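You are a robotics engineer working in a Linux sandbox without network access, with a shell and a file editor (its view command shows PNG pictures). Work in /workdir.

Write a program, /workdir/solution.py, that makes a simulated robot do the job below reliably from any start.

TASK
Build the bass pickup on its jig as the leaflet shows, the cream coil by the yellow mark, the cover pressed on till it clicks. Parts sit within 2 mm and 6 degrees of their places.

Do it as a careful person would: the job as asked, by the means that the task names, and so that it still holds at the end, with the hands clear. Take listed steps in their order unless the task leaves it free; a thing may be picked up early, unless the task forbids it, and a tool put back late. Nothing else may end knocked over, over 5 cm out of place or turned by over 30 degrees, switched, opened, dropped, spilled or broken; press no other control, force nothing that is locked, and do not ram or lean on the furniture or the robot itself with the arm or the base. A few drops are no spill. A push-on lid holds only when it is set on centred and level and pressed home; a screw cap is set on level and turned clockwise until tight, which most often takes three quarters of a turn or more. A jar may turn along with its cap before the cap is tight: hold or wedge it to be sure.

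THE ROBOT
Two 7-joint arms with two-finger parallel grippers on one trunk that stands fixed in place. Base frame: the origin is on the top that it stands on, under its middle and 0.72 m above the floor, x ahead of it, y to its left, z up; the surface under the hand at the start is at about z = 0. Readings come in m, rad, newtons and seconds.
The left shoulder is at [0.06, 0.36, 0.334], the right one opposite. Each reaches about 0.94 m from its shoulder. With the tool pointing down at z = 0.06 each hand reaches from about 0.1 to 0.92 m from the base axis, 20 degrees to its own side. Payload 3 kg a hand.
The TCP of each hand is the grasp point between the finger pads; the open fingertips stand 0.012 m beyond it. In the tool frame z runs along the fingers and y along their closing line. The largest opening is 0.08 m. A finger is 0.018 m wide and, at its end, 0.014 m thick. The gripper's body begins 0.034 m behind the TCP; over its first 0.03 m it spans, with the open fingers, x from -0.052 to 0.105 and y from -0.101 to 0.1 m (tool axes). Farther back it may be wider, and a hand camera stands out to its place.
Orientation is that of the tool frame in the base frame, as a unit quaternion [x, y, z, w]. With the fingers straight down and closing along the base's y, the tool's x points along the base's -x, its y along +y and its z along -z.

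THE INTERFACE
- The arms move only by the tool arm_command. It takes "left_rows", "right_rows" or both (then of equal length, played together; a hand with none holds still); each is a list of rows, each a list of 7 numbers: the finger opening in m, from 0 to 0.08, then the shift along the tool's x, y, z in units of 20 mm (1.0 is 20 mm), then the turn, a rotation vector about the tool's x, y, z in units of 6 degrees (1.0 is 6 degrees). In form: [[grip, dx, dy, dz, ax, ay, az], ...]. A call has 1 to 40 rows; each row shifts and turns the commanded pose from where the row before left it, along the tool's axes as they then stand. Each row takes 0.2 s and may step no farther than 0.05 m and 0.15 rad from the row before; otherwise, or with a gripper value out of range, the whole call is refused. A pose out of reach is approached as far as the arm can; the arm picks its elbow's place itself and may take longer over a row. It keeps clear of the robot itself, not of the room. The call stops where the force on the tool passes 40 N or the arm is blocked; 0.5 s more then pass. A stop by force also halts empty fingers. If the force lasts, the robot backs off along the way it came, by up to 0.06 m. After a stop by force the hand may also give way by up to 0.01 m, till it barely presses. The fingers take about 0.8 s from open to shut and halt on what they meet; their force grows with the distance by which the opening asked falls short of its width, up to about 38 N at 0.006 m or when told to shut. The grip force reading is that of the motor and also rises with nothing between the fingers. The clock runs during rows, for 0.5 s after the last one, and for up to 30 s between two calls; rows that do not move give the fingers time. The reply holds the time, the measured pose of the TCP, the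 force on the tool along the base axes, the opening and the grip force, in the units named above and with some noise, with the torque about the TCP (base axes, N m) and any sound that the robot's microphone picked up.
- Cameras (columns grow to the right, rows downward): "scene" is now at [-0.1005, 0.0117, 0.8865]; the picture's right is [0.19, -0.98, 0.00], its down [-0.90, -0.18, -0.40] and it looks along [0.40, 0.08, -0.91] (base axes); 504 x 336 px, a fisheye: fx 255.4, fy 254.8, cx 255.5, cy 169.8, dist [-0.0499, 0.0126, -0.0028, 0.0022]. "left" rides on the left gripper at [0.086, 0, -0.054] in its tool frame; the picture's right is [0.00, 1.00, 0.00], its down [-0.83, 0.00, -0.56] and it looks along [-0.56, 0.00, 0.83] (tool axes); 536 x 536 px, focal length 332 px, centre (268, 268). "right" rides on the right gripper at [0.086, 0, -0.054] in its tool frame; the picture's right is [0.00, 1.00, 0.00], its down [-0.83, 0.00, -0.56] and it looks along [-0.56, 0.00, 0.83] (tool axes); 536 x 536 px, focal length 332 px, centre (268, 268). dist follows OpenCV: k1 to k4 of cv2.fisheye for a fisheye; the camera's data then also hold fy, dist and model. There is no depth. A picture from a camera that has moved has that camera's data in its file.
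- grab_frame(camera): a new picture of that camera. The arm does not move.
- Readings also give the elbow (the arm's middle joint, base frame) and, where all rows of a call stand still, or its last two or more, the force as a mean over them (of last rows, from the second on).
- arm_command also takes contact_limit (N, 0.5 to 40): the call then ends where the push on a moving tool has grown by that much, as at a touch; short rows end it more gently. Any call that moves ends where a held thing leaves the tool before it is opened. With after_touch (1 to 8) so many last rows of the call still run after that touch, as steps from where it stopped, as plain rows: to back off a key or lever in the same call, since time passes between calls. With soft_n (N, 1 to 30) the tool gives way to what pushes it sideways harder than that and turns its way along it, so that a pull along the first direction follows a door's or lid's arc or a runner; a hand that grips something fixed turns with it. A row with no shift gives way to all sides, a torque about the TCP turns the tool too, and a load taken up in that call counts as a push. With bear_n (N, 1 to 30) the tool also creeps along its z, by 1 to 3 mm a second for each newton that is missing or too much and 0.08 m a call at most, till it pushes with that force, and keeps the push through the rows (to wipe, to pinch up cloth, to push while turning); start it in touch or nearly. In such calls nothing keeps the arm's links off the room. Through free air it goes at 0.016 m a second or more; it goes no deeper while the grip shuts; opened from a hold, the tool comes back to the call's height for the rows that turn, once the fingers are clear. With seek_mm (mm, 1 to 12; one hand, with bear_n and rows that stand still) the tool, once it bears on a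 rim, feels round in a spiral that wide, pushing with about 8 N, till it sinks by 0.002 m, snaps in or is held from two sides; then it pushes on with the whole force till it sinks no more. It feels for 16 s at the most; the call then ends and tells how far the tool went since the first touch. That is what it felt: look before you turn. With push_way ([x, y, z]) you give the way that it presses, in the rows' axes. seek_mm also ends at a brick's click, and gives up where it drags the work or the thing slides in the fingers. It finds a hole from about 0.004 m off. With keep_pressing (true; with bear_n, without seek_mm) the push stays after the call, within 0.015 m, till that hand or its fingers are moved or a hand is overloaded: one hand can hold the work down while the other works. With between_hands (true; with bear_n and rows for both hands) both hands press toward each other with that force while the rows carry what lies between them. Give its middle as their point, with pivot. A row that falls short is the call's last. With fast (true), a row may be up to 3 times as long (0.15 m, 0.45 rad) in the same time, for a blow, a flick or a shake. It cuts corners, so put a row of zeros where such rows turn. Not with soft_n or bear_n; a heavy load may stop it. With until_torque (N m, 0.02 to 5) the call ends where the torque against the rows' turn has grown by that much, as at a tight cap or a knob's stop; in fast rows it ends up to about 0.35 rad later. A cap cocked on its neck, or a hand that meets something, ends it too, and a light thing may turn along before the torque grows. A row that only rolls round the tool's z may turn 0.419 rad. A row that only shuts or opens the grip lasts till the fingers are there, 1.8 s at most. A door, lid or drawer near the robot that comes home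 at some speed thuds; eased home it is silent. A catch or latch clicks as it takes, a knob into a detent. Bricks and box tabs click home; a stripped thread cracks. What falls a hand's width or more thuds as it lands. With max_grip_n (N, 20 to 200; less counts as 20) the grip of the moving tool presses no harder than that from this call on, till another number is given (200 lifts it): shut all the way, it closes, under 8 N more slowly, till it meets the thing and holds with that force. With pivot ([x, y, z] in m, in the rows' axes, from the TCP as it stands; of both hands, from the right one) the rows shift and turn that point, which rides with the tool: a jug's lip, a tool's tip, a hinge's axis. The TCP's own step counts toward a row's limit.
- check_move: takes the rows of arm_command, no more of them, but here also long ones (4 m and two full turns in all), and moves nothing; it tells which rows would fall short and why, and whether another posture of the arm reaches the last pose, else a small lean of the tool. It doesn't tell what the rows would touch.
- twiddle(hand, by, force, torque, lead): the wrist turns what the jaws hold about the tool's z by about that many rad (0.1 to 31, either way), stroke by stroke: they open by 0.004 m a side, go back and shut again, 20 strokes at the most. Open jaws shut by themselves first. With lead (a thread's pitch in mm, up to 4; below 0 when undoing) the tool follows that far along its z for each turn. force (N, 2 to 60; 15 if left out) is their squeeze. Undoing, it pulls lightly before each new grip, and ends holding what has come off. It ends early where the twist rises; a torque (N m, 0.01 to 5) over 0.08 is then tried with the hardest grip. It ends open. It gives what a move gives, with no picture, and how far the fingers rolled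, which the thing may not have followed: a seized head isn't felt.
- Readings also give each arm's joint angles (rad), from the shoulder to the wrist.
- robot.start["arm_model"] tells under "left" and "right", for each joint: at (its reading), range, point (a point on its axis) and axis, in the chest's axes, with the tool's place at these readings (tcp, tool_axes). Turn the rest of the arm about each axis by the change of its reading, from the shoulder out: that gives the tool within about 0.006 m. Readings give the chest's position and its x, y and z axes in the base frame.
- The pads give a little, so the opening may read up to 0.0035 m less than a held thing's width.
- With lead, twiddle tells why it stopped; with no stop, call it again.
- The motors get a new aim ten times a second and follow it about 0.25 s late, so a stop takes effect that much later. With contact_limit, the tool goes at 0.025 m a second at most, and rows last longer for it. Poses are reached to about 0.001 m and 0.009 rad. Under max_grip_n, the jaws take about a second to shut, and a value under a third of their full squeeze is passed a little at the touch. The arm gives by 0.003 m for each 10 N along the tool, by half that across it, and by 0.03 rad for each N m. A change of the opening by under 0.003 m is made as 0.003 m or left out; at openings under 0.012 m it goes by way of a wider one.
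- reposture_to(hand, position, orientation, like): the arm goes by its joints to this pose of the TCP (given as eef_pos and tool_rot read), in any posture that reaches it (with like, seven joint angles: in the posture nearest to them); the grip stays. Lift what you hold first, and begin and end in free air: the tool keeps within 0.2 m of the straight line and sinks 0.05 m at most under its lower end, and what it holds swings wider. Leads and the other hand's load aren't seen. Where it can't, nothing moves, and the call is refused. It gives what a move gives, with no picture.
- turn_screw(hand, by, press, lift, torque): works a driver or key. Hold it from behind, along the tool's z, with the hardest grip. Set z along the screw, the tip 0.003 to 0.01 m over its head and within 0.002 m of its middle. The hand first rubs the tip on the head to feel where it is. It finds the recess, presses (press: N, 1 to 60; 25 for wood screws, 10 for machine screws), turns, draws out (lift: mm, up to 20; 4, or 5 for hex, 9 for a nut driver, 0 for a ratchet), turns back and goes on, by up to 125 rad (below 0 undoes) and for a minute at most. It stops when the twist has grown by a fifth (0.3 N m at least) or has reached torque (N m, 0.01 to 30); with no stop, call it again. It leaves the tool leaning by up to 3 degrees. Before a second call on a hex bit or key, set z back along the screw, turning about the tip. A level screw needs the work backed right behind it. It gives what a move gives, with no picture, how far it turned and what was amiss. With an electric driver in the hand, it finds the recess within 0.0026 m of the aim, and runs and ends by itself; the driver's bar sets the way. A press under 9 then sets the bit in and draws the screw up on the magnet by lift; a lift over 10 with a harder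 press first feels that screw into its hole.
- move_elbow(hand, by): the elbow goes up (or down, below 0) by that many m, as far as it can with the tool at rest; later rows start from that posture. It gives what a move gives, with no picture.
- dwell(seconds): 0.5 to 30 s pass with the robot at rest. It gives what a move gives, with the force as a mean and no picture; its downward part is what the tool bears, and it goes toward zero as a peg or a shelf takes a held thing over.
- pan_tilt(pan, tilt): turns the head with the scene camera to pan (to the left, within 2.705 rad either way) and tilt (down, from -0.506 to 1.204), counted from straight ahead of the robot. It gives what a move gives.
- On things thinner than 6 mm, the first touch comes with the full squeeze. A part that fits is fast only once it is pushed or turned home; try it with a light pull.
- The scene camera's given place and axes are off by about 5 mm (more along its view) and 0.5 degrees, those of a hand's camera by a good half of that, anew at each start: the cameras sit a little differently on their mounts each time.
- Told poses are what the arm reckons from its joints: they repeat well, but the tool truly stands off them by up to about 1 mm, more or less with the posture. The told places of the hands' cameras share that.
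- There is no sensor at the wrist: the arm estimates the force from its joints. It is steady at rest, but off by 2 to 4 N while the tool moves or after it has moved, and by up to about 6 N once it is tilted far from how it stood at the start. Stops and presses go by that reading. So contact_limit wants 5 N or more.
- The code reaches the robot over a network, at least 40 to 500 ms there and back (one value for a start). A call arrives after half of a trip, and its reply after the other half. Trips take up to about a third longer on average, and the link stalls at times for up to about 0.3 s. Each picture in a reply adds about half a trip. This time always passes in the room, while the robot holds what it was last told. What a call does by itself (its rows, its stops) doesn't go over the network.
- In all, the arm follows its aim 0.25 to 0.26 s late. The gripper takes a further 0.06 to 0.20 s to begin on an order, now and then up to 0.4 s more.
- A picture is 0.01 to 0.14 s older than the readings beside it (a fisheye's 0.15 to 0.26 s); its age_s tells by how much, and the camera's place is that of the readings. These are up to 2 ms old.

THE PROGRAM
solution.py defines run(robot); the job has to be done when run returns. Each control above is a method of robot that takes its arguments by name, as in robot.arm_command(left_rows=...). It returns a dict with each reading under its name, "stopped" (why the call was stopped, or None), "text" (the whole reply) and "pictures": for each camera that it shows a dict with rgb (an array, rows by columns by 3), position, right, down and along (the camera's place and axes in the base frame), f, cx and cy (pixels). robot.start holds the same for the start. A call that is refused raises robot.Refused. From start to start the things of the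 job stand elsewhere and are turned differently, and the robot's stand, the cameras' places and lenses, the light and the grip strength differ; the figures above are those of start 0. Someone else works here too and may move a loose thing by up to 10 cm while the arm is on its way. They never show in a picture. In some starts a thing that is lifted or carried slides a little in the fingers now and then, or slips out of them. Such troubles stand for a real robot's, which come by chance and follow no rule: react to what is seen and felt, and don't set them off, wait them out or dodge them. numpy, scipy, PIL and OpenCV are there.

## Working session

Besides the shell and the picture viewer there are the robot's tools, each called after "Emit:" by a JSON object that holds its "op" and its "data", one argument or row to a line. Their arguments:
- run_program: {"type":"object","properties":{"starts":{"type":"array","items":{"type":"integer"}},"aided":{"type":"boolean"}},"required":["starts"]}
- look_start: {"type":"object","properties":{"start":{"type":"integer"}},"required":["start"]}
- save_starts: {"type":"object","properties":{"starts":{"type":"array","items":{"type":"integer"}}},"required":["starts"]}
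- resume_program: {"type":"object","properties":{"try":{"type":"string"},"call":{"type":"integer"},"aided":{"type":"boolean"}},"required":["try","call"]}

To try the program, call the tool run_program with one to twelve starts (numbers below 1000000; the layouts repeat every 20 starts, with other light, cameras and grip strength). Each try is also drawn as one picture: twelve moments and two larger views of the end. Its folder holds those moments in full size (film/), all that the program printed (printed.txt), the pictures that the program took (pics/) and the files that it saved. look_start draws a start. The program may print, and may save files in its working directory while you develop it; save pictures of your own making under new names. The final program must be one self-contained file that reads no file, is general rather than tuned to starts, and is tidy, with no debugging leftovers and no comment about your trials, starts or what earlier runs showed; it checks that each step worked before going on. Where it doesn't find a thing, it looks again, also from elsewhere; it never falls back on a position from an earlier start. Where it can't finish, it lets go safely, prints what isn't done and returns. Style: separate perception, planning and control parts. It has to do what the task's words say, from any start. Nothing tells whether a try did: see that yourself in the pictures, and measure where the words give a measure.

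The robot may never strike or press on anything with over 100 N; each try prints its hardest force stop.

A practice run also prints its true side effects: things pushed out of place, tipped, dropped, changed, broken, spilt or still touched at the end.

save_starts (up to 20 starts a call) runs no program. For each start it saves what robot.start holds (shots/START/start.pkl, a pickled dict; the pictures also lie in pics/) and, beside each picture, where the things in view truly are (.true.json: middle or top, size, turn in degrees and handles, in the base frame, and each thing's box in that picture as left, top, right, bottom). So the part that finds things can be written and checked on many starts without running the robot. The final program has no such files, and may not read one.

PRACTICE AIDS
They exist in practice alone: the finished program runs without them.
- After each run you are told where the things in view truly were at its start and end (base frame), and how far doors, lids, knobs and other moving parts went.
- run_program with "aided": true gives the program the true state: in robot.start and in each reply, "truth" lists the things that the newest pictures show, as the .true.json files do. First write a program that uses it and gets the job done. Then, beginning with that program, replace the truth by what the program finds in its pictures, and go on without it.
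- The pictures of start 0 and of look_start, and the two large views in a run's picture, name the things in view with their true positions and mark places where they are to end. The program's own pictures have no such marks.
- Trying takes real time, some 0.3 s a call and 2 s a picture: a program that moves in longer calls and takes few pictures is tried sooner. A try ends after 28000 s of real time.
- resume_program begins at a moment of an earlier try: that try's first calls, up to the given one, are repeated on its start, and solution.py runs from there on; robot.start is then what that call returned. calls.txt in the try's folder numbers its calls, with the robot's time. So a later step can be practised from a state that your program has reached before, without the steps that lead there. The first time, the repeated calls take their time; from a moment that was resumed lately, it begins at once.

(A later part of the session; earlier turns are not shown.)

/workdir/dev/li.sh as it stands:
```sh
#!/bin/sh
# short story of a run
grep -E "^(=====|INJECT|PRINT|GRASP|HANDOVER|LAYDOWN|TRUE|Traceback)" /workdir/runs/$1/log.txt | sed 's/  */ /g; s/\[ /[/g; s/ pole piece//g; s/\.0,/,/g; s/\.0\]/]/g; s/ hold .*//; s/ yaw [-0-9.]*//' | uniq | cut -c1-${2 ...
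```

Emit:
{"op": "run_program", "data": {
  "starts": [0,1,2,3,4,5,8,9,10,12,16,19],
  "aided": true
}}

```text
start 0: the program ran to its end; ended at 3108 s after 1748 calls; force stops 0; side effects: none; picture: runs/034_start0/film.png
truly, at the start (base frame, m): pickup base plate middle [0.268, 0.339, 0.02], turned -87.0 degrees; ferrite bar middle [0.273, 0.224, 0.019], turned -87.0 degrees; cream coil middle [0.364, 0.311, 0.015], turned -9.0 degrees; red coil middle [0.394, 0.197, 0.015], turned -106.0 degrees; gold pole piece middle [0.353, -0.108, 0.011], turned -53.0 degrees; pickup cover middle [0.306, -0.258, 0.019], turned 121.0 degrees; boom microphone middle [0.48, -0.12, 0.287], turned 90.0 degrees; pedal leaflet middle [0.604, 0.03, 0.133], turned -90.0 degrees; pickup jig middle [0.29, 0.07, 0.027], turned -90.0 degrees; coil board middle [0.31, 0.286, 0.008], turned -87.0 degrees; pole board middle [0.27, -0.165, 0.008], turned -90.0 degrees; pickup leaflet middle [0.604, 0.455, 0.133], turned -90.0 degrees
truly, at the end (base frame, m): cream coil middle [0.279, 0.07, 0.035], turned -90.0 degrees; silver pole piece middle [0.279, 0.08, 0.033], turned 27.0 degrees; silver pole piece middle [0.279, 0.099, 0.033], turned -81.0 degrees; silver pole piece middle [0.279, 0.061, 0.033], turned 63.0 degrees; silver pole piece middle [0.279, 0.042, 0.033], turned 135.0 degrees; red coil middle [0.303, 0.07, 0.035], turned -90.0 degrees; gold pole piece middle [0.303, 0.06, 0.033], turned -177.0 degrees; gold pole piece middle [0.303, 0.041, 0.033], turned -99.0 degrees; gold pole piece middle [0.303, 0.098, 0.033], turned -89.0 degrees; gold pole piece middle [0.302, 0.079, 0.033], turned 121.0 degrees; pickup cover middle [0.29, 0.069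, 0.032], turned 90.0 degrees; pickup jig middle [0.29, 0.07, 0.027], turned -90.0 degrees; coil board middle [0.31, 0.286, 0.008], turned -87.0 degrees; pole board middle [0.27, -0.165, 0.008], turned -90.0 degrees; boom microphone middle [0.48, -0.12, 0.287], turned 90.0 degrees; pedal leaflet middle [0.604, 0.03, 0.133], turned -90.0 degrees
#1748 The pickup is built.

start 1: the program ran to its end; ended at 1513 s after 769 calls; force stops 0; side effects: none; picture: runs/034_start1/film.png
truly, at the start (base frame, m): pickup base plate middle [0.265, 0.275, 0.02], turned -90.0 degrees; ferrite bar middle [0.265, 0.16, 0.019], turned -90.0 degrees; cream coil middle [0.398, 0.288, 0.013], turned 123.0 degrees; silver pole piece middle [0.342, -0.29, 0.011], turned 2.0 degrees; red coil middle [0.328, 0.243, 0.015], turned 97.0 degrees; gold pole piece middle [0.308, -0.296, 0.019], turned -67.0 degrees; pickup cover middle [0.27, -0.347, 0.019], turned 0.0 degrees; boom microphone middle [0.48, -0.22, 0.287], turned 90.0 degrees; pedal leaflet middle [0.604, -0.07, 0.133], turned -90.0 degrees; pickup jig middle [0.29, -0.03, 0.027], turned -90.0 degrees; pole board middle [0.27, -0.265, 0.008], turned -90.0 degrees; coil board middle [0.305, 0.22, 0.008], turned -90.0 degrees
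truly, at the end (base frame, m): cream coil middle [0.278, -0.03, 0.035], turned 90.0 degrees; silver pole piece middle [0.278, -0.059, 0.033], turned 63.0 degrees; silver pole piece middle [0.278, -0.021, 0.033], turned 28.0 degrees; silver pole piece middle [0.278, -0.002, 0.033], turned -81.0 degrees; silver pole piece middle [0.278, -0.04, 0.033], turned 107.0 degrees; red coil middle [0.303, -0.03, 0.035], turned 90.0 degrees; gold pole piece middle [0.303, -0.059, 0.033], turned -136.0 degrees; gold pole piece middle [0.302, -0.04, 0.033], turned -41.0 degrees; gold pole piece middle [0.302, -0.021, 0.033], turned 110.0 degrees; gold pole piece middle [0.302, -0.002, 0.033], turned -60.0 degrees; pickup cover middle [0.29, -0.03, 0.032], turned 90.0 degrees; pickup jig middle [0.29, -0.03, 0.027], turned -90.0 degrees; pole board middle [0.27, -0.265, 0.008], turned -90.0 degrees; boom microphone middle [0.48, -0.22, 0.287], turned 90.0 degrees; coil board middle [0.305, 0.22, 0.008], turned -90.0 degrees; pedal leaflet middle [0.604, -0.07, 0.133], turned -90.0 degrees
#769 The pickup is built.

start 2: the program ran to its end; ended at 1048 s after 611 calls; force stops 0; side effects: none; picture: runs/034_start2/film.png
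truly, at the start (base frame, m): pickup base plate middle [0.276, 0.375, 0.02], turned -91.0 degrees; ferrite bar middle [0.273, 0.26, 0.019], turned -91.0 degrees; cream coil middle [0.371, 0.303, 0.015], turned -10.0 degrees; red coil middle [0.373, 0.201, 0.015], turned -29.0 degrees; pickup cover middle [0.287, -0.254, 0.019], turned -175.0 degrees; boom microphone middle [0.48, -0.12, 0.287], turned 90.0 degrees; pedal leaflet middle [0.604, 0.03, 0.133], turned -90.0 degrees; pickup jig middle [0.29, 0.07, 0.027], turned -90.0 degrees; coil board middle [0.314, 0.319, 0.008], turned -91.0 degrees; pole board middle [0.276, -0.159, 0.008], turned -90.0 degrees; pickup leaflet middle [0.604, 0.455, 0.133], turned -90.0 degrees
truly, at the end (base frame, m): pickup base plate middle [0.289, 0.07, 0.024], turned -90.0 degrees; ferrite bar middle [0.289, 0.07, 0.025], turned -90.0 degrees; cream coil middle [0.146, 0.031, 0.012], turned -90.0 degrees; silver pole piece middle [0.338, -0.087, 0.019], turned -154.0 degrees; silver pole piece middle [0.337, -0.176, 0.019], turned -148.0 degrees; silver pole piece middle [0.223, -0.139, 0.019], turned 148.0 degrees; silver pole piece middle [0.201, -0.27, 0.011], turned -88.0 degrees; gold pole piece middle [0.234, -0.023, 0.005], turned -1.0 degrees; gold pole piece middle [0.263, -0.043, 0.019], turned -118.0 degrees; gold pole piece middle [0.225, -0.193, 0.019], turned 26.0 degrees; gold pole piece middle [0.298, -0.167, 0.019], turned -90.0 degrees; pickup cover middle [0.287, -0.254, 0.019], turned -175.0 degrees; pickup jig middle [0.29, 0.07, 0.027], turned -90.0 degrees; pole board middle [0.276, -0.159, 0.008], turned -90.0 degrees; coil board middle [0.314, 0.319, 0.008], turned -91.0 degrees; boom microphone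 middle [0.48, -0.12, 0.287], turned 90.0 degrees
#610 Stopped: the cream coil could not be fitted.
#611 Not done: cream coil, red coil, silver pole piece, silver pole piece, silver pole piece, silver pole piece, gold pole piece, gold pole piece, gold pole piece, gold pole piece, cover.

start 3: the program ran to its end; ended at 1318 s after 862 calls; force stops 1, the hardest at 40 N; side effects: none; picture: runs/034_start3/film.png
truly, at the start (base frame, m): pickup base plate middle [0.265, 0.275, 0.02], turned -90.0 degrees; ferrite bar middle [0.265, 0.16, 0.019], turned -90.0 degrees; cream coil middle [0.397, 0.218, 0.013], turned -22.0 degrees; silver pole piece middle [0.328, -0.282, 0.019], turned -92.0 degrees; red coil middle [0.377, 0.118, 0.015], turned -9.0 degrees; gold pole piece middle [0.299, -0.27, 0.019], turned -89.0 degrees; pickup cover middle [0.278, -0.345, 0.019], turned 1.0 degrees; boom microphone middle [0.48, -0.22, 0.287], turned 90.0 degrees; pedal leaflet middle [0.604, -0.07, 0.133], turned -90.0 degrees; pickup jig middle [0.29, -0.03, 0.027], turned -90.0 degrees; pole board middle [0.276, -0.263, 0.008], turned -89.0 degrees; coil board middle [0.305, 0.22, 0.008], turned -90.0 degrees; pickup leaflet middle [0.604, 0.355, 0.133], turned -90.0 degrees
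truly, at the end (base frame, m): cream coil middle [0.278, -0.03, 0.035], turned -90.0 degrees; silver pole piece middle [0.278, -0.021, 0.033], turned 45.0 degrees; silver pole piece middle [0.278, -0.04, 0.033], turned -96.0 degrees; silver pole piece middle [0.278, -0.059, 0.033], turned -9.0 degrees; silver pole piece middle [0.277, -0.002, 0.033], turned -87.0 degrees; red coil middle [0.302, -0.03, 0.035], turned -90.0 degrees; gold pole piece middle [0.303, -0.021, 0.033], turned -160.0 degrees; gold pole piece middle [0.302, -0.002, 0.033], turned 26.0 degrees; gold pole piece middle [0.302, -0.059, 0.033], turned -9.0 degrees; gold pole piece middle [0.302, -0.04, 0.033], turned -88.0 degrees; pickup cover middle [0.29, -0.03, 0.032], turned 90.0 degrees; pickup jig middle [0.29, -0.03, 0.027], turned -90.0 degrees; pole board middle [0.276, -0.263, 0.008], turned -89.0 degrees; boom microphone middle [0.48, -0.22, 0.287], turned 90.0 degrees; coil board middle [0.305, 0.22, 0.008], turned -90.0 degrees; pedal leaflet middle [0.604, -0.07, 0.133], turned -90.0 degrees
#862 The pickup is built.

start 4: the program ran to its end; ended at 987 s after 651 calls; force stops 0; side effects: none; picture: runs/034_start4/film.png
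truly, at the start (base frame, m): pickup base plate middle [0.265, 0.375, 0.02], turned -90.0 degrees; ferrite bar middle [0.265, 0.26, 0.019], turned -90.0 degrees; cream coil middle [0.394, 0.326, 0.014], turned -17.0 degrees; red coil middle [0.371, 0.177, 0.007], turned 4.0 degrees; pickup cover middle [0.257, -0.248, 0.019], turned -23.0 degrees; boom microphone middle [0.48, -0.12, 0.287], turned 90.0 degrees; pedal leaflet middle [0.604, 0.03, 0.133], turned -90.0 degrees; pickup leaflet middle [0.596, 0.46, 0.133], turned -90.0 degrees; pickup jig middle [0.29, 0.07, 0.027], turned -90.0 degrees; coil board middle [0.305, 0.32, 0.008], turned -90.0 degrees
truly, at the end (base frame, m): cream coil middle [0.278, 0.07, 0.035], turned -90.0 degrees; silver pole piece middle [0.277, 0.099, 0.033], turned -6.0 degrees; silver pole piece middle [0.277, 0.08, 0.033], turned 116.0 degrees; silver pole piece middle [0.278, 0.042, 0.033], turned -129.0 degrees; silver pole piece middle [0.277, 0.061, 0.033], turned -63.0 degrees; red coil middle [0.302, 0.07, 0.035], turned -90.0 degrees; gold pole piece middle [0.302, 0.042, 0.033], turned -105.0 degrees; gold pole piece middle [0.302, 0.099, 0.033], turned -135.0 degrees; gold pole piece middle [0.302, 0.08, 0.033], turned 138.0 degrees; gold pole piece middle [0.302, 0.061, 0.033], turned -90.0 degrees; pickup cover middle [0.289, 0.071, 0.032], turned -90.0 degrees; pickup jig middle [0.29, 0.07, 0.027], turned -90.0 degrees; pole board middle [0.27, -0.165, 0.008], turned -90.0 degrees; boom microphone middle [0.48, -0.12, 0.287], turned 90.0 degrees; coil board middle [0.305, 0.32, 0.008], turned -90.0 degrees; pedal leaflet middle [0.604, 0.03, 0.133], turned -90.0 degrees
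#651 The pickup is built.

start 5: the program ran to its end; ended at 1020 s after 717 calls; force stops 0; side effects: none; picture: runs/034_start5/film.png
truly, at the start (base frame, m): pickup base plate middle [0.265, 0.375, 0.02], turned -90.0 degrees; ferrite bar middle [0.265, 0.26, 0.019], turned -90.0 degrees; cream coil middle [0.375, 0.32, 0.015], turned 154.0 degrees; red coil middle [0.379, 0.205, 0.015], turned 114.0 degrees; gold pole piece middle [0.354, -0.1, 0.011], turned 7.0 degrees; pickup cover middle [0.209, -0.274, 0.017], turned -157.0 degrees; boom microphone middle [0.48, -0.12, 0.287], turned 90.0 degrees; pedal leaflet middle [0.604, 0.03, 0.133], turned -90.0 degrees; pickup jig middle [0.29, 0.07, 0.027], turned -90.0 degrees; coil board middle [0.305, 0.32, 0.008], turned -90.0 degrees
truly, at the end (base frame, m): cream coil middle [0.278, 0.07, 0.035], turned 90.0 degrees; silver pole piece middle [0.278, 0.098, 0.033], turned 9.0 degrees; silver pole piece middle [0.278, 0.079, 0.033], turned 81.0 degrees; silver pole piece middle [0.278, 0.041, 0.033], turned -30.0 degrees; silver pole piece middle [0.278, 0.06, 0.033], turned -116.0 degrees; red coil middle [0.302, 0.07, 0.035], turned 90.0 degrees; gold pole piece middle [0.302, 0.041, 0.033], turned 86.0 degrees; gold pole piece middle [0.302, 0.098, 0.033], turned 9.0 degrees; gold pole piece middle [0.303, 0.06, 0.033], turned 101.0 degrees; gold pole piece middle [0.302, 0.079, 0.033], turned -153.0 degrees; pickup cover middle [0.29, 0.07, 0.032], turned -90.0 degrees; pickup jig middle [0.29, 0.07, 0.027], turned -90.0 degrees; pole board middle [0.27, -0.165, 0.008], turned -90.0 degrees; boom microphone middle [0.48, -0.12, 0.287], turned 90.0 degrees; coil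 board middle [0.305, 0.32, 0.008], turned -90.0 degrees; pedal leaflet middle [0.604, 0.03, 0.133], turned -90.0 degrees
#717 The pickup is built.

start 8: the program ran to its end; ended at 985 s after 680 calls; force stops 0; side effects: none; picture: runs/034_start8/film.png
truly, at the start (base frame, m): pickup base plate middle [0.267, 0.377, 0.02], turned -90.0 degrees; ferrite bar middle [0.266, 0.262, 0.019], turned -90.0 degrees; cream coil middle [0.395, 0.367, 0.014], turned 37.0 degrees; red coil middle [0.373, 0.196, 0.014], turned -123.0 degrees; gold pole piece middle [0.342, -0.101, 0.011], turned 12.0 degrees; pickup cover middle [0.27, -0.247, 0.019], turned 0.0 degrees; boom microphone middle [0.48, -0.12, 0.287], turned 90.0 degrees; pedal leaflet middle [0.604, 0.03, 0.133], turned -90.0 degrees; pickup jig middle [0.29, 0.07, 0.027], turned -90.0 degrees; coil board middle [0.306, 0.321, 0.008], turned -90.0 degrees; pole board middle [0.27, -0.165, 0.008], turned -90.0 degrees; pickup leaflet middle [0.604, 0.455, 0.133], turned -90.0 degrees
truly, at the end (base frame, m): cream coil middle [0.278, 0.069, 0.035], turned 90.0 degrees; silver pole piece middle [0.278, 0.079, 0.033], turned 153.0 degrees; silver pole piece middle [0.278, 0.098, 0.033], turned -135.0 degrees; silver pole piece middle [0.278, 0.06, 0.033], turned -63.0 degrees; silver pole piece middle [0.278, 0.041, 0.033], turned 100.0 degrees; red coil middle [0.302, 0.069, 0.035], turned -91.0 degrees; gold pole piece middle [0.301, 0.041, 0.033], turned 11.0 degrees; gold pole piece middle [0.302, 0.06, 0.033], turned -16.0 degrees; gold pole piece middle [0.302, 0.098, 0.033], turned 123.0 degrees; gold pole piece middle [0.302, 0.079, 0.033], turned 120.0 degrees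; pickup cover middle [0.29, 0.07, 0.032], turned -91.0 degrees; pickup jig middle [0.29, 0.07, 0.027], turned -90.0 degrees; pole board middle [0.27, -0.165, 0.008], turned -90.0 degrees; boom microphone middle [0.48, -0.12, 0.287], turned 90.0 degrees; coil board middle [0.306, 0.321, 0.008], turned -90.0 degrees; pedal leaflet middle [0.604, 0.03, 0.133], turned -90.0 degrees
#680 The pickup is built.

start 9: the program ran to its end; ended at 1160 s after 1980 calls; force stops 0; side effects: none; picture: runs/034_start9/film.png
truly, at the start (base frame, m): pickup base plate middle [0.265, 0.352, 0.02], turned -84.0 degrees; ferrite bar middle [0.278, 0.238, 0.019], turned -84.0 degrees; cream coil middle [0.384, 0.357, 0.015], turned -39.0 degrees; red coil middle [0.396, 0.235, 0.015], turned 110.0 degrees; pickup cover middle [0.212, -0.263, 0.018], turned 52.0 degrees; boom microphone middle [0.48, -0.12, 0.287], turned 90.0 degrees; pedal leaflet middle [0.604, 0.03, 0.133], turned -90.0 degrees; pickup jig middle [0.29, 0.07, 0.027], turned -90.0 degrees; coil board middle [0.311, 0.302, 0.008], turned -84.0 degrees; pole board middle [0.264, -0.157, 0.008], turned -90.0 degrees; pickup leaflet middle [0.604, 0.455, 0.133], turned -90.0 degrees
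truly, at the end (base frame, m): pickup base plate middle [0.29, 0.071, 0.024], turned -90.0 degrees; cream coil middle [0.278, 0.07, 0.035], turned -90.0 degrees; silver pole piece middle [0.278, 0.061, 0.033], turned 136.0 degrees; silver pole piece middle [0.278, 0.079, 0.033], turned -78.0 degrees; silver pole piece middle [0.376, 0.0, 0.005], turned -180.0 degrees; red coil middle [0.302, 0.07, 0.035], turned 90.0 degrees; gold pole piece middle [0.342, -0.081, 0.011], turned -169.0 degrees; pickup cover middle [0.212, -0.263, 0.018], turned 52.0 degrees; boom microphone middle [0.48, -0.12, 0.287], turned 90.0 degrees; pickup jig middle [0.29, 0.07, 0.027], turned -90.0 degrees; pedal leaflet middle [0.604, 0.03, 0.133], turned -90.0 degrees; pole board middle [0.264, -0.157, 0.008], turned -90.0 degrees; coil board middle [0.311, 0.302, 0.008], turned -84.0 degrees
#1839 Stopped: the silver pole piece could not be fitted.
#1980 Not done: silver pole piece, gold pole piece, gold pole piece, gold pole piece, gold pole piece, cover.

start 10: the program ran to its end; ended at 1494 s after 856 calls; force stops 0; side effects: none; picture: runs/034_start10/film.png
truly, at the start (base frame, m): pickup base plate middle [0.26, 0.306, 0.02], turned -82.0 degrees; ferrite bar middle [0.277, 0.192, 0.019], turned -82.0 degrees; cream coil middle [0.398, 0.305, 0.013], turned -23.0 degrees; red coil middle [0.327, 0.161, 0.015], turned 86.0 degrees; pickup cover middle [0.27, -0.297, 0.019], turned 0.0 degrees; pedal leaflet middle [0.604, -0.02, 0.133], turned -90.0 degrees; boom microphone middle [0.48, -0.17, 0.287], turned 90.0 degrees; pickup jig middle [0.29, 0.02, 0.027], turned -90.0 degrees; coil board middle [0.308, 0.258, 0.008], turned -82.0 degrees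; pole board middle [0.27, -0.215, 0.008], turned -90.0 degrees; pickup leaflet middle [0.598, 0.409, 0.133], turned -91.0 degrees
truly, at the end (base frame, m): cream coil middle [0.278, 0.02, 0.035], turned -90.0 degrees; silver pole piece middle [0.278, 0.048, 0.033], turned -8.0 degrees; silver pole piece middle [0.278, -0.009, 0.033], turned 79.0 degrees; silver pole piece middle [0.278, 0.01, 0.033], turned -90.0 degrees; silver pole piece middle [0.278, 0.029, 0.033], turned -99.0 degrees; red coil middle [0.302, 0.02, 0.035], turned 90.0 degrees; gold pole piece middle [0.302, 0.029, 0.033], turned 32.0 degrees; gold pole piece middle [0.303, 0.01, 0.033], turned -178.0 degrees; gold pole piece middle [0.302, 0.048, 0.033], turned -173.0 degrees; gold pole piece middle [0.303, -0.009, 0.033], turned -98.0 degrees; pickup cover middle [0.29, 0.02, 0.032], turned -90.0 degrees; pickup jig middle [0.29, 0.02, 0.027], turned -90.0 degrees; pole board middle [0.27, -0.215, 0.008], turned -90.0 degrees; coil board middle [0.308, 0.258, 0.008], turned -82.0 degrees; boom microphone middle [0.48, -0.17, 0.287], turned 90.0 degrees; pedal leaflet middle [0.604, -0.02, 0.133], turned -90.0 degrees
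#856 The pickup is built.

start 12: the program ran to its end; ended at 2485 s after 1580 calls; force stops 0; side effects: none; picture: runs/034_start12/film.png
truly, at the start (base frame, m): pickup base plate middle [0.268, 0.265, 0.02], turned -92.0 degrees; ferrite bar middle [0.264, 0.15, 0.019], turned -92.0 degrees; cream coil middle [0.38, 0.245, 0.015], turned 40.0 degrees; red coil middle [0.372, 0.141, 0.015], turned 99.0 degrees; pickup cover middle [0.266, -0.37, 0.019], turned -45.0 degrees; boom microphone middle [0.48, -0.22, 0.287], turned 90.0 degrees; pedal leaflet middle [0.604, -0.07, 0.133], turned -90.0 degrees; pickup jig middle [0.29, -0.03, 0.027], turned -90.0 degrees; coil board middle [0.306, 0.209, 0.008], turned -92.0 degrees; pole board middle [0.268, -0.265, 0.008], turned -91.0 degrees; pickup leaflet middle [0.604, 0.355, 0.133], turned -90.0 degrees
truly, at the end (base frame, m): silver pole piece middle [0.358, -0.148, 0.011], turned -65.0 degrees; silver pole piece middle [0.355, -0.265, 0.011], turned -75.0 degrees; silver pole piece middle [0.246, -0.238, 0.019], turned -91.0 degrees; silver pole piece middle [0.213, -0.257, 0.019], turned -145.0 degrees; red coil middle [0.372, 0.141, 0.015], turned 99.0 degrees; gold pole piece middle [0.324, -0.255, 0.019], turned 138.0 degrees; gold pole piece middle [0.311, -0.186, 0.019], turned -27.0 degrees; gold pole piece middle [0.291, -0.239, 0.019], turned -91.0 degrees; gold pole piece middle [0.291, -0.273, 0.019], turned -91.0 degrees; pickup cover middle [0.266, -0.37, 0.019], turned -45.0 degrees; pickup jig middle [0.29, -0.03, 0.027], turned -90.0 degrees; pole board middle [0.268, -0.265, 0.008], turned -91.0 degrees; coil board middle [0.306, 0.209, 0.008], turned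 -92.0 degrees; boom microphone middle [0.48, -0.22, 0.287], turned 90.0 degrees
#1579 Stopped: the cream coil could not be fitted.
#1580 Not done: cream coil, red coil, silver pole piece, silver pole piece, silver pole piece, silver pole piece, gold pole piece, gold pole piece, gold pole piece, gold pole piece, cover.

start 16: the program ran to its end; ended at 3177 s after 1803 calls; force stops 0; side effects: none; picture: runs/034_start16/film.png
truly, at the start (base frame, m): pickup base plate middle [0.232, 0.325, 0.02], turned -85.0 degrees; ferrite bar middle [0.241, 0.211, 0.019], turned -85.0 degrees; cream coil middle [0.317, 0.335, 0.015], turned -85.0 degrees; red coil middle [0.347, 0.142, 0.012], turned 43.0 degrees; gold pole piece middle [0.292, -0.172, 0.011], turned 76.0 degrees; gold pole piece middle [0.292, -0.215, 0.011], turned 125.0 degrees; pickup cover middle [0.22, -0.297, 0.019], turned 0.0 degrees; boom microphone middle [0.43, -0.17, 0.287], turned 90.0 degrees; pedal leaflet middle [0.554, -0.02, 0.133], turned -90.0 degrees; pole board middle [0.22, -0.215, 0.008], turned -90.0 degrees; pickup jig middle [0.24, 0.02, 0.027], turned -90.0 degrees
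truly, at the end (base frame, m): pickup base plate middle [0.24, 0.02, 0.024], turned -90.0 degrees; ferrite bar middle [0.24, 0.02, 0.025], turned -89.0 degrees; cream coil middle [0.227, 0.02, 0.035], turned -90.0 degrees; silver pole piece middle [0.265, -0.11, 0.019], turned -107.0 degrees; silver pole piece middle [0.238, -0.083, 0.011], turned -18.0 degrees; silver pole piece middle [0.135, -0.24, 0.005], turned 90.0 degrees; silver pole piece middle [0.173, -0.177, 0.019], turned 92.0 degrees; red coil middle [0.358, 0.013, 0.012], turned -180.0 degrees; gold pole piece middle [0.292, -0.172, 0.011], turned 76.0 degrees; gold pole piece middle [0.292, -0.215, 0.011], turned 125.0 degrees; gold pole piece middle [0.186, -0.249, 0.019], turned 83.0 degrees; gold pole piece middle [0.243, -0.223, 0.019], turned -90.0 degrees; pickup cover middle [0.22, -0.297, 0.019], turned 0.0 degrees; pickup jig middle [0.24, 0.02, 0.027], turned -90.0 degrees; pedal leaflet middle [0.554, -0.02, 0.133], turned -90.0 degrees; coil board middle [0.276, 0.274, 0.008], turned -85.0 degrees
#1802 Stopped: the red coil could not be fitted.
#1803 Not done: red coil, silver pole piece, silver pole piece, silver pole piece, silver pole piece, gold pole piece, gold pole piece, gold pole piece, gold pole piece, cover.

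start 19: the program ran to its end; ended at 3382 s after 1810 calls; force stops 0; side effects: none; picture: runs/034_start19/film.png
truly, at the start (base frame, m): pickup base plate middle [0.264, 0.361, 0.02], turned -93.0 degrees; ferrite bar middle [0.259, 0.246, 0.019], turned -93.0 degrees; cream coil middle [0.349, 0.36, 0.015], turned -93.0 degrees; red coil middle [0.392, 0.224, 0.012], turned -83.0 degrees; gold pole piece middle [0.363, -0.104, 0.011], turned 179.0 degrees; pickup cover middle [0.205, -0.237, 0.019], turned -28.0 degrees; boom microphone middle [0.48, -0.12, 0.287], turned 90.0 degrees; pedal leaflet middle [0.604, 0.03, 0.133], turned -90.0 degrees; pickup jig middle [0.29, 0.07, 0.027], turned -90.0 degrees; coil board middle [0.302, 0.305, 0.008], turned -93.0 degrees; pickup leaflet middle [0.604, 0.455, 0.133], turned -90.0 degrees; pole board middle [0.27, -0.165, 0.008], turned -90.0 degrees
truly, at the end (base frame, m): pickup base plate middle [0.29, 0.07, 0.024], turned -90.0 degrees; ferrite bar middle [0.29, 0.071, 0.025], turned -90.0 degrees; cream coil middle [0.405, 0.002, 0.012], turned -90.0 degrees; silver pole piece middle [0.223, -0.096, 0.019], turned 168.0 degrees; silver pole piece middle [0.34, -0.144, 0.011], turned 157.0 degrees; silver pole piece middle [0.2, -0.154, 0.011], turned -160.0 degrees; silver pole piece middle [0.315, -0.215, 0.019], turned -21.0 degrees; red coil middle [0.392, 0.224, 0.012], turned -83.0 degrees; gold pole piece middle [0.217, -0.046, 0.019], turned 10.0 degrees; gold pole piece middle [0.363, -0.104, 0.011], turned 179.0 degrees; gold pole piece middle [0.247, -0.139, 0.019], turned 112.0 degrees; gold pole piece middle [0.304, -0.245, 0.019], turned 145.0 degrees;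 pickup cover middle [0.205, -0.237, 0.019], turned -28.0 degrees; pickup jig middle [0.29, 0.07, 0.027], turned -90.0 degrees; pedal leaflet middle [0.604, 0.03, 0.133], turned -90.0 degrees; pole board middle [0.27, -0.165, 0.008], turned -90.0 degrees
#1809 Stopped: the cream coil could not be fitted.
#1810 Not done: cream coil, red coil, silver pole piece, silver pole piece, silver pole piece, silver pole piece, gold pole piece, gold pole piece, gold pole piece, gold pole piece, cover.
```

```bash
cd /workdir; grep -c INJECT runs/034_*/log.txt | sed 's/runs.034_//; s/.log.txt//' | tr '\n' ' '; echo; sh dev/li.sh 034_start19 130 | sed -n '/cream coil \[0/,$p' | head -40; n=$(grep -n -m1 "^LAYDOWN" runs/034_start19/log.txt | cut -d: -f1); sed -n "$((n+1)),$((n+10))p" runs/034_start19/log.txt | sed 's/ q \[[^]]*\]//; s/  */ /g' | cut -c1-170
```

```text
start0:6 start1:7 start10:5 start12:1 start16:4 start19:3 start2:4 start3:7 start4:4 start5:3 start8:7 start9:4 
===== cream coil [0. -12. 28.]
GRASP right cream coil [349.4 359.7 8.3] s0.71 err [0.4 -0.3 -0.2] tilt 0.0/0 to the jig cost 0.0 open 37.5 pitch 0
INJECT cream coil 6
PRINT Setback: the cream coil slipped out of the fingers.
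TRUE [([297, 130, 34], -103, 93)]
GRASP right cream coil [303. 127.3 37.7] s0.61 err [-0.3 -1.3 3.5] tilt 92.3/93 to the table cost 3.1 open 27.0 pitch 0
LAYDOWN
TRUE [([406, 3, 12], -90, 90)]
GRASP right cream coil [399.2 1.2 13.6] s0.72 err [-0.3 -1.9 1.5] tilt 90.1/90 to the table cost 3.0 open 27.0 pitch 0
LAYDOWN
TRUE [([406, 1, 12], -90, 90)]
GRASP right cream coil [399.4 0. 13.5] s0.69 err [-0.1 -1. 1.5] tilt 89.8/90 to the table cost 4.0 open 27.0 pitch 0
LAYDOWN
TRUE [([406, 0, 12], -90, 90)]
GRASP right cream coil [399.4 -1.4 13.3] s0.69 err [-0.1 -1.5 1.3] tilt 89.9/90 to the table cost 4.0 open 27.0 pitch 0
LAYDOWN
TRUE [([405, 2, 12], -90, 90)]
GRASP right cream coil [398.2 0.4 13.5] s0.68 err [-0.3 -1.6 1.5] tilt 90.0/90 to the table cost 3.0 open 27.0 pitch 0
LAYDOWN
TRUE [([406, 1, 12], -90, 90)]
PRINT Setback: the cream coil won't come to hand.
GRASP right cream coil [399.3 -0.5 13.3] s0.73 err [-0.2 -1.5 1.3] tilt 90.0/90 to the table cost 3.0 open 27.0 pitch 0
LAYDOWN
TRUE [([406, 1, 12], -90, 90)]
GRASP right cream coil [399.3 -0.6 13.7] s0.70 err [-0.2 -1.6 1.7] tilt 90.0/90 to the table cost 4.0 open 27.0 pitch 0
LAYDOWN
TRUE [([406, 2, 12], -90, 90)]
GRASP right cream coil [3.995e+02 3.000e-01 1.360e+01] s0.69 err [0. -1.7 1.6] tilt 90.0/90 to the table cost 4.0 open 22.2 pitch 
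LAYDOWN
TRUE [([406, 2, 12], -90, 90)]
GRASP right cream coil [399.2 0.9 13.4] s0.69 err [-0.3 -1.1 1.5] tilt 90.0/90 to the table cost 4.0 open 27.0 pitch 0
LAYDOWN
TRUE [([406, 1, 12], -90, 90)]
GRASP right cream coil [3.994e+02 1.000e-01 1.300e+01] s0.72 err [-0.1 -0.9 1. ] tilt 89.9/90 to the table cost 4.0 open 27.0 pitc
LAYDOWN
TRUE [([406, 2, 12], -90, 90)]
PRINT Setback: the cream coil won't come to hand.
GRASP right cream coil [400. 0.9 13.3] s0.69 err [0.5 -1.2 1.4] tilt 89.6/90 to the table cost 3.0 open 27.0 pitch 0
LAYDOWN
TRUE [([405, 1, 12], -90, 90)]
 #316 check every row is in reach
 #317 arm_c r t=588.9 [420.8 0.7 60.4] F [-0.9, 0.2, -0.4] gap 12.8 30.3 e [0.8, 0.7, 0.6, -0.2, 0.0, 0.2]
 #318 arm_c r t=592.8 [420.1 0.7 18.9] F [-0.7, -1.5, 1.8] gap 12.8 30.1 {'contact_limit': 8.0} stopped in row 15 (right hand): the force on the tool changed by as much a
 #319 arm_c r t=594.5 [420.1 0.6 18.8] F [-0.57, -1.6, 1.49] gap 24.8 0.0 e [0.0, -0.1, -0.1, 0.0, 0.0, 0.0]
 #320 arm_c r t=597.7 [399.7 1. 32.1] F [0.2, -1.3, 0.7] gap 24.8 0.0 e [-0.4, 0.2, -0.4, 0.0, 0.0, 0.0]
 #321 arm_c r t=599.4 [399.7 0.4 94.8] F [-1.2, 1.2, -0.8] gap 24.8 0.1 e [-0.4, -0.4, -0.2, 0.1, -0.2, -0.0]
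SURVEY (array([0.4262, 0.0003]), array([0.06, 0.06]))
 #322 check every row is in reach
 #323 arm_c r t=601.5 [425.9 39.9 121.5] F [-1.27, -0.35, -0.55] gap 80.1 0.0 e [-0.3, -0.4, 0.5, 0.1, -0.1, -0.4]
 #325 PIC right
```

```bash
cd /workdir && for s in 2 12; do echo "--- $s"; sh dev/li.sh 034_start$s 135 | sed -n '/INJECT cream/,$p' | head -14; done; echo "--- 9"; sh dev/li.sh 034_start9 135 | sed -n '/INJECT silver/,$p' | head -16; echo "--- 0"; sh dev/li.sh 034_start0 100 | grep -c LAYDOWN;  sh dev/li.sh 034_start0 100 | grep -A1 LAYDOWN | grep TRUE | tail -3
```

```text
--- 2
INJECT cream coil 3
PRINT Setback: the cream coil slipped out of the fingers.
TRUE [([354, 247, 20], -31, 90)]
PRINT Setback: the cream coil needs another grasp.
GRASP right red coil [373.7 200.8 7.7] s0.81 err [0.8 -0.2 -0.8] tilt 0.0/0 to the table cost 1.8 open 37.5 pitch 0
LAYDOWN
INJECT red coil 6
PRINT Setback: the red coil slipped out of the fingers.
TRUE [([388, 150, 7], -83, 0)]
PRINT Setback: the cream coil needs another grasp.
GRASP right red coil [387.6 149.9 -0.5] s0.84 err [-0.4 -0.1 -1. ] tilt 0.0/0 to the table cost 0.1 open 37.5 pitch 0
LAYDOWN
TRUE [([421, 0, 7], -90, 0)]
PRINT Setback: the cream coil lies where the hands can't get at it.
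--- 12
--- 9
INJECT silver 2
PRINT Setback: the silver slipped out of the fingers.
TRUE [([338, -133, 5], 91, 90), ([290, -226, 19], -83, 0), ([288, -191, 13], 101, 90)]
GRASP left silver [289.3 -227.6 19.1] s1.40 err [-0.7 -1.6 0.1] tilt 0.0/0 to the jig cost 0.2 open 23.5 pitch 0
INJECT silver 4
PRINT Setback: the silver slipped out of the fingers.
TRUE [([278, 99, 33], 8, 0), ([338, -133, 5], 91, 90), ([283, -57, 27], -74, 0), ([288, -191, 13], 101, 90)]
GRASP left silver [282.3 -57.9 26.9] s1.50 err [-0.7 -0.9 -0.1] tilt 0.0/0 to the jig cost 0.0 open 23.5 pitch 0
===== silver [9.5 -12. 33. ]
GRASP left silver [337. -133.2 4.8] s1.11 err [-1. -0.2 -0.2] tilt 90.0/90 to the other hand cost 4.0 open 23.5 pitch 0
HANDOVER
===== silver [28.5 -12. 33. ]
GRASP left silver [286.9 -192. 12.7] s1.30 err [-1.1 -1. -0.3] tilt 90.0/90 to the table cost 11.1 open 31.2 pitch 0
LAYDOWN
TRUE [([278, 99, 33], 8, 0), ([278, 61, 33], 136, 180), ([278, 79, 33], -78, 0), ([376, 0, 5], -180, 90)]
GRASP left silver [374.8 0.5 4.7] s1.20 err [-1.2 0.5 -0.3] tilt 90.0/90 to the other hand cost 4.9 open 23.5 pitch 0
--- 0
25
TRUE [([405, 1, 12], -90, 90)]
TRUE [([405, -1, 12], -90, 90)]
TRUE [([405, 0, 12], -90, 90)]
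```

```bash
cd /workdir && echo "--- 2"; sh dev/li.sh 034_start2 125 | sed -n '/INJECT cream/,$p' | sed -n '15,40p' | sed 's/PRINT Setback: the //' | uniq; echo "--- 12"; sh dev/li.sh 034_start12 125 | sed 's/PRINT Setback: the //' | head -16; echo "--- 9"; n=$(grep -n "^HANDOVER" runs/034_start9/log.txt | tail -1 | cut -d: -f1); sed -n "$((n+1)),$((n+50))p" runs/034_start9/log.txt | sed 's/ F \[[^]]*\]//; s/ e \[.*//; s/  */ /g; s/,//g' | cut -c1-200 | tail -22
```

```text
--- 2
TRUE [([421, 0, 7], -90, 0)]
GRASP right cream coil [352. 240.8 21.5] s0.70 err [1.4 -0.6 1.4] tilt 90.6/90 to the table cost 5.6 open 27.0 pitch 0
LAYDOWN
TRUE [([145, 31, 12], -90, 90)]
GRASP right cream coil [152.2 29.6 12.4] s0.72 err [0.7 -1.4 0.4] tilt 90.0/90 to the table cost 3.0 open 27.0 pitch 0
LAYDOWN
TRUE [([145, 30, 12], -90, 90)]
cream coil needs another grasp.
GRASP right cream coil [154.2 27.1 8.9] s0.73 err [3.2 -3. -5.7] tilt 112.8/90 to the table cost 9.0 open 27.0 pitch 0
LAYDOWN
TRUE [([145, 34, 12], -90, 90)]
cream coil needs another grasp.
GRASP right cream coil [151.7 32. 13.7] s0.74 err [0.2 -2. 1.7] tilt 90.1/90 to the table cost 4.0 open 27.0 pitch 0
LAYDOWN
TRUE [([146, 31, 12], -90, 90)]
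cream coil needs another grasp.
PRINT Stopped: the cream coil could not be fitted.
PRINT Not done: cream coil, red coil, silver, silver, silver, silver, gold, gold, gold, gold, cover.
--- 12
===== base plate [0. 0. 20.]
GRASP right base plate [267.4 264.6 15.8] s0.46 err [-0.6 -0.4 -0.2] tilt 0.0/0 to the jig cost 0.0 open 62.0 pitch 0
INJECT base plate 0
base plate slipped out of the fingers.
TRUE [([290, -30, 24], -90, 0)]
===== ferrite bar [0. 0. 22.]
GRASP right ferrite bar [264. 150.5 15.6] s0.42 err [0. 0.5 -0.4] tilt 0.0/0 to the jig cost 0.0 open 26.0 pitch 0
===== cream coil [0. -12. 28.]
TRUE [([291, -30, 25], -89, 0)]
left arm was stopped on its way.
TRUE [([291, -30, 25], -89, 0)]
left arm was stopped on its way.
TRUE [([291, -30, 25], -89, 0)]
left arm was stopped on its way.
TRUE [([291, -30, 25], -89, 0)]
left arm was stopped on its way.
--- 9
 #626 check left hand would fall short: row 3 4 5 6 7 8 9 10 11 12 13 14 (row 3: the arm would meet the robot's body; short by 0.0 m and 0.175 rad; ano
 #627 check left hand would fall short: row 4 5 6 7 8 9 10 11 12 13 14 15 (row 4: the arm would meet the robot's body; short by 0.0 m and 0.175 rad; an
 #628 check left hand would fall short: row 4 5 6 7 8 9 10 11 12 13 14 15 16 17 18 19 20 21 22 23 24 25 26 27 28 29 30 31 32 33 34 
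 #629 check left hand would fall short: row 4 5 6 7 8 9 10 11 12 13 14 15 16 17 18 19 20 21 22 23 24 25 26 27 28 29 30 31 32 33 34 
 #630 check left hand would fall short: row 5 6 7 8 9 10 11 12 13 14 15 16 17 18 19 20 21 22 23 24 25 26 27 28 29 30 31 32 33 34 35
 #631 check left hand would fall short: row 4 5 6 7 8 9 10 11 12 13 14 15 (row 4: the arm would meet the robot's body; short by 0.0 m and 0.314 rad; an
 #632 check left hand would fall short: row 4 5 6 7 8 9 10 11 12 13 14 15 (row 4: the arm would meet the robot's body; short by 0.0 m and 0.314 rad; an
 #633 check left hand would fall short: row 3 4 5 6 7 8 9 10 11 12 13 14 (row 3: the arm would meet the robot's body; short by 0.0 m and 0.175 rad; ano
 #634 check left hand would fall short: row 4 5 6 7 8 9 10 11 12 13 14 15 (row 4: the arm would meet the robot's body; short by 0.0 m and 0.175 rad; an
 #635 check left hand would fall short: row 4 5 6 7 8 9 10 11 12 13 14 15 16 17 18 19 20 21 22 23 24 25 26 27 28 29 30 31 32 33 34 
 #636 check left hand would fall short: row 2 3 4 5 6 7 8 9 10 11 12 13 14 (row 2: the arm would meet the robot's body; short by 0.0 m and 0.105 rad; 
 #637 check left hand would fall short: row 4 5 6 7 8 9 10 11 12 13 14 15 (row 4: the arm would meet the robot's body; short by 0.0 m and 0.314 rad; an
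 #638 check left hand would fall short: row 4 5 6 7 8 9 10 11 12 13 14 15 (row 4: the arm would meet the robot's body; short by 0.0 m and 0.314 rad; an
 #639 check left hand would fall short: row 4 5 6 7 8 9 10 11 12 13 14 15 (row 4: the arm would meet the robot's body; short by 0.0 m and 0.314 rad; an
 #640 check left hand would fall short: row 4 5 6 7 8 9 10 11 12 13 14 15 (row 4: the arm would meet the robot's body; short by 0.0 m and 0.314 rad; an
 #641 check left hand would fall short: row 4 5 6 7 8 9 10 11 12 13 14 15 16 17 18 19 20 21 22 23 24 25 26 27 28 29 30 31 32 33 34 
 #642 check left hand would fall short: row 2 3 4 5 6 7 8 9 10 11 12 13 14 (row 2: the arm would meet the robot's body; short by 0.0 m and 0.105 rad; 
 #643 check left hand would fall short: row 3 4 5 6 7 8 9 10 11 12 13 14 (row 3: the arm would meet the robot's body; short by 0.003 m and 0.227 rad; a
 #644 check left hand would fall short: row 4 5 6 7 8 9 10 11 12 13 14 15 (row 4: the arm would meet the robot's body; short by 0.0 m and 0.314 rad; an
 #645 check left hand would fall short: row 4 5 6 7 8 9 10 11 12 13 14 15 (row 4: the arm would meet the robot's body; short by 0.0 m and 0.314 rad; an
 #646 check left hand would fall short: row 4 5 6 7 8 9 10 11 12 13 14 15 (row 4: the arm would meet the robot's body; short by 0.0 m and 0.314 rad; an
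 #647 check left hand would fall short: row 4 5 6 7 8 9 10 11 12 13 14 15 (row 4: the arm would meet the robot's body; short by 0.0 m and 0.314 rad; an
```

```bash
cd /workdir && echo "--- 9"; n=$(grep -n "^HANDOVER" runs/034_start9/log.txt | tail -1 | cut -d: -f1); sed -n "$((n-48)),$((n+2))p" runs/034_start9/log.txt | grep -v "PIC\|every row\|STOCK\|SECOND" | sed 's/ F \[[^]]*\]//; s/ e \[.*//; s/  */ /g; s/,//g' | cut -c1-260 | tail -22; echo "--- 12";  n=$(grep -n -m1 "was stopped on" runs/034_start12/log.txt | cut -d: -f1); sed -n "1,$((n))p" runs/034_start12/log.txt | grep "^SURVEY\|^STOCK\|^====" | sed 's/silver[^s]*s[0-9.]*//g; s/gold p[^s]*s[0-9.]*//g; s/  */ /g' | cut -c1-260; sed -n "$((n-3)),$((n))p" runs/034_start12/log.txt | sed 's/ e \[.*//; s/  */ /g; s/,//g' | cut -c1-330
```

```text
--- 9
 #567 arm_c l t=893.4 [ 288.2 -197.2 20.9] gap 21.5 31.9 q [1.03 0.68 0.14 1.98 -0.19 0.5 -0.08] 
 #568 arm_c l t=895.0 [ 288.2 -196.8 94.6] gap 21.5 31.9 q [1.0 0.52 0.18 2.02 -0.16 0.62 -0.1] 
LAYDOWN
 #570 arm_c l t=898.6 [380.3 -0.2 57.2] gap 21.5 32.3 q [0.93 0.37 -0.08 2.44 0.09 0.34 0.77] 
 #571 arm_c l t=903.0 [380.3 -0.4 13.1] gap 21.5 32.6 {'contact_limit': 8.0} q [0.91 0.5 -0.05 2.4 0.12 0.25 0.75] stopped in row 18 (left hand): the force on the tool changed by as much as was asked; the 
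 #572 arm_c l t=904.5 [380.4 -0.4 13.1] gap 33.5 0.1 q [0.91 0.5 -0.05 2.4 0.12 0.25 0.75] 
 #573 arm_c l t=906.1 [379.5 0.2 94.5] gap 33.5 0.1 q [0.94 0.26 -0.09 2.46 0.07 0.42 0.8] 
SURVEY (array([ 0.3749 -0.0007]) array([0.06 0.06]))
 #575 arm_c l t=909.8 [334.7 -40.9 121. ] gap 79.6 0.2 q [0.84 0.26 0.15 2.31 -0.22 0.76 -0.4] 
 #579 arm_c l t=914.8 [334.5 -1.1 120.3] gap 79.6 0.1 q [0.66 0.12 0.22 2.6 -0.61 0.34 -1.68] 
 #583 arm_c l t=919.8 [375.2 39.3 121.3] gap 79.6 0.0 q [0.76 0.17 0.06 2.46 -0.24 0.69 -0.55] 
 #587 arm_c l t=925.9 [374.9 -0.6 120.4] gap 79.6 0.1 q [0.83 0.19 0.0 2.46 0.43 0.52 1.24] 
TRUE [([278.0 99.0 33.0] 8.0 0) ([278.0 61.0 33.0] 136.0 180) ([278.0 79.0 33.0] -78.0 0) ([376.0 0.0 5.0] -180.0 90)]
 #591 arm_c l t=934.8 [374.6 -9.2 95.4] gap 23.4 0.1 q [1.43 0.31 -0.52 2.44 0.35 0.46 2.07] 
 #594 arm_c l t=939.6 [374.3 -9.7 43.5] gap 23.4 0.1 {'contact_limit': 8.0} q [1.56 0.52 -0.6 2.38 0.74 0.43 1.9] 
 #597 arm_c l t=944.2 [374.6 -9.4 12.7] gap 23.4 0.1 {'contact_limit': 8.0} q [1.49 0.6 -0.51 2.34 0.82 0.38 1.85] 
GRASP left silver pole piece [374.8 0.5 4.7] s1.20 err [-1.2 0.5 -0.3] yaw 0.0 tilt 90.0/90 to the other hand cost 4.9 open 23.5 pitch 0 hold [-10. 0. 8.] head 90
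 #598 arm_c l t=945.9 [374.7 -9.4 12.8] gap 8.2 32.5 q [1.5 0.6 -0.52 2.34 0.81 0.39 1.87] 
 #599 arm_c l t=947.5 [374.5 -9.6 93.5] gap 8.2 32.5 q [1.8 0.44 -0.86 2.4 0.67 0.55 1.97] 
HANDOVER
 #600 check left hand would fall short: row 4 5 6 7 8 9 10 11 12 13 14 15 16 17 18 19 20 21 22 23 24 25 26 (row 4: the arm would meet the ro
 #601 check left hand would fall short: row 4 5 6 7 8 9 10 11 12 13 14 15 16 17 18 19 20 21 22 23 24 25 26 (row 4: the arm would meet the ro
--- 12
SURVEY (array([ 0.2902, -0.2699]),)
STOCK pole b[269, -265, 0]t0s0.69 cover[266, -370, 8]t0s0.69 
SURVEY (array([0.2902, 0.2101]),)
STOCK pole b[269, -265, 0]t0s0.69 coil b[305, 209, 0]t0s0.49 cover[266, -370, 8]t0s0.69 red co[372, 142, 8]t0s0.66 base p[267, 265, 16]t0s0.46 ferrit[264, 150, 16]t0s0.42 
===== base plate [ 0. 0. 20.]
SURVEY (array([ 0.2904, -0.0297]), array([0.12, 0.13]))
STOCK pole b[269, -265, 0]t0s0.69 coil b[304, 209, 0]t0s0.50 cover[266, -370, 8]t0s0.69 red co[370, 142, 8]t0s0.74 base p[290, -31, 19]t1s0.50 ferrit[264, 150, 16]t0s0.42 
STOCK pole b[269, -265, 0]t0s0.69 coil b[304, 209, 0]t0s0.50 cover[266, -370, 8]t0s0.69 red co[370, 142, 8]t0s0.74 base p[291, -31, 19]t0s0.51 ferrit[264, 150, 16]t0s0.42 
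===== ferrite bar [ 0. 0. 22.]
===== cream coil [ 0. -12. 28.]
SURVEY (array([ 0.2902, -0.0302]), array([0.12, 0.13]))
STOCK pole b[269, -265, 0]t0s0.69 coil b[304, 209, 0]t0s0.54 cover[266, -370, 8]t0s0.69 red co[370, 142, 8]t0s0.74 
SURVEY (array([0.4, 0. ]), array([0.16, 0.17]))
STOCK pole b[269, -265, 0]t0s0.69 coil b[305, 208, 0]t0s0.64 cover[266, -370, 8]t0s0.69 red co[371, 141, 8]t0s0.70 
SURVEY (array([0.16, 0. ]), array([0.16, 0.17]))
STOCK pole b[269, -265, 0]t0s0.69 coil b[304, 209, 0]t0s0.64 cover[266, -370, 8]t0s0.69 red co[371, 141, 8]t0s0.70 
SURVEY (array([ 0.4 , -0.25]), array([0.16, 0.17]))
STOCK pole b[269, -265, 0]t0s0.69 coil b[304, 209, 0]t0s0.64 cover[267, -370, 8]t0s0.74 red co[371, 141, 8]t0s0.70 
SURVEY (array([ 0.16, -0.25]), array([0.16, 0.17]))
 #331 check every row is in reach
 #332 arm_c l t=535.3 [300.1 -0. 165.9] F [1.1 -0.5 0.7] gap 80.1 0.0 q [1.0 -0.02 0.03 2.57 -0.33 0.67 -1.06] 
 #333 arm_c l t=540.1 [ 94.6 -102. 165.1] F [-2.3 1.6 1.1] gap 80.1 0.0 q [0.25 0.16 1.27 2.49 -0.6 0.68 -1.14] left hand out of reach approached as far as the arm can: row 13 (row 13: the arm would meet the robot's body; short by 0.024 m and 0.0 rad)
PRINT Setback: the left arm was stopped on its way.
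```

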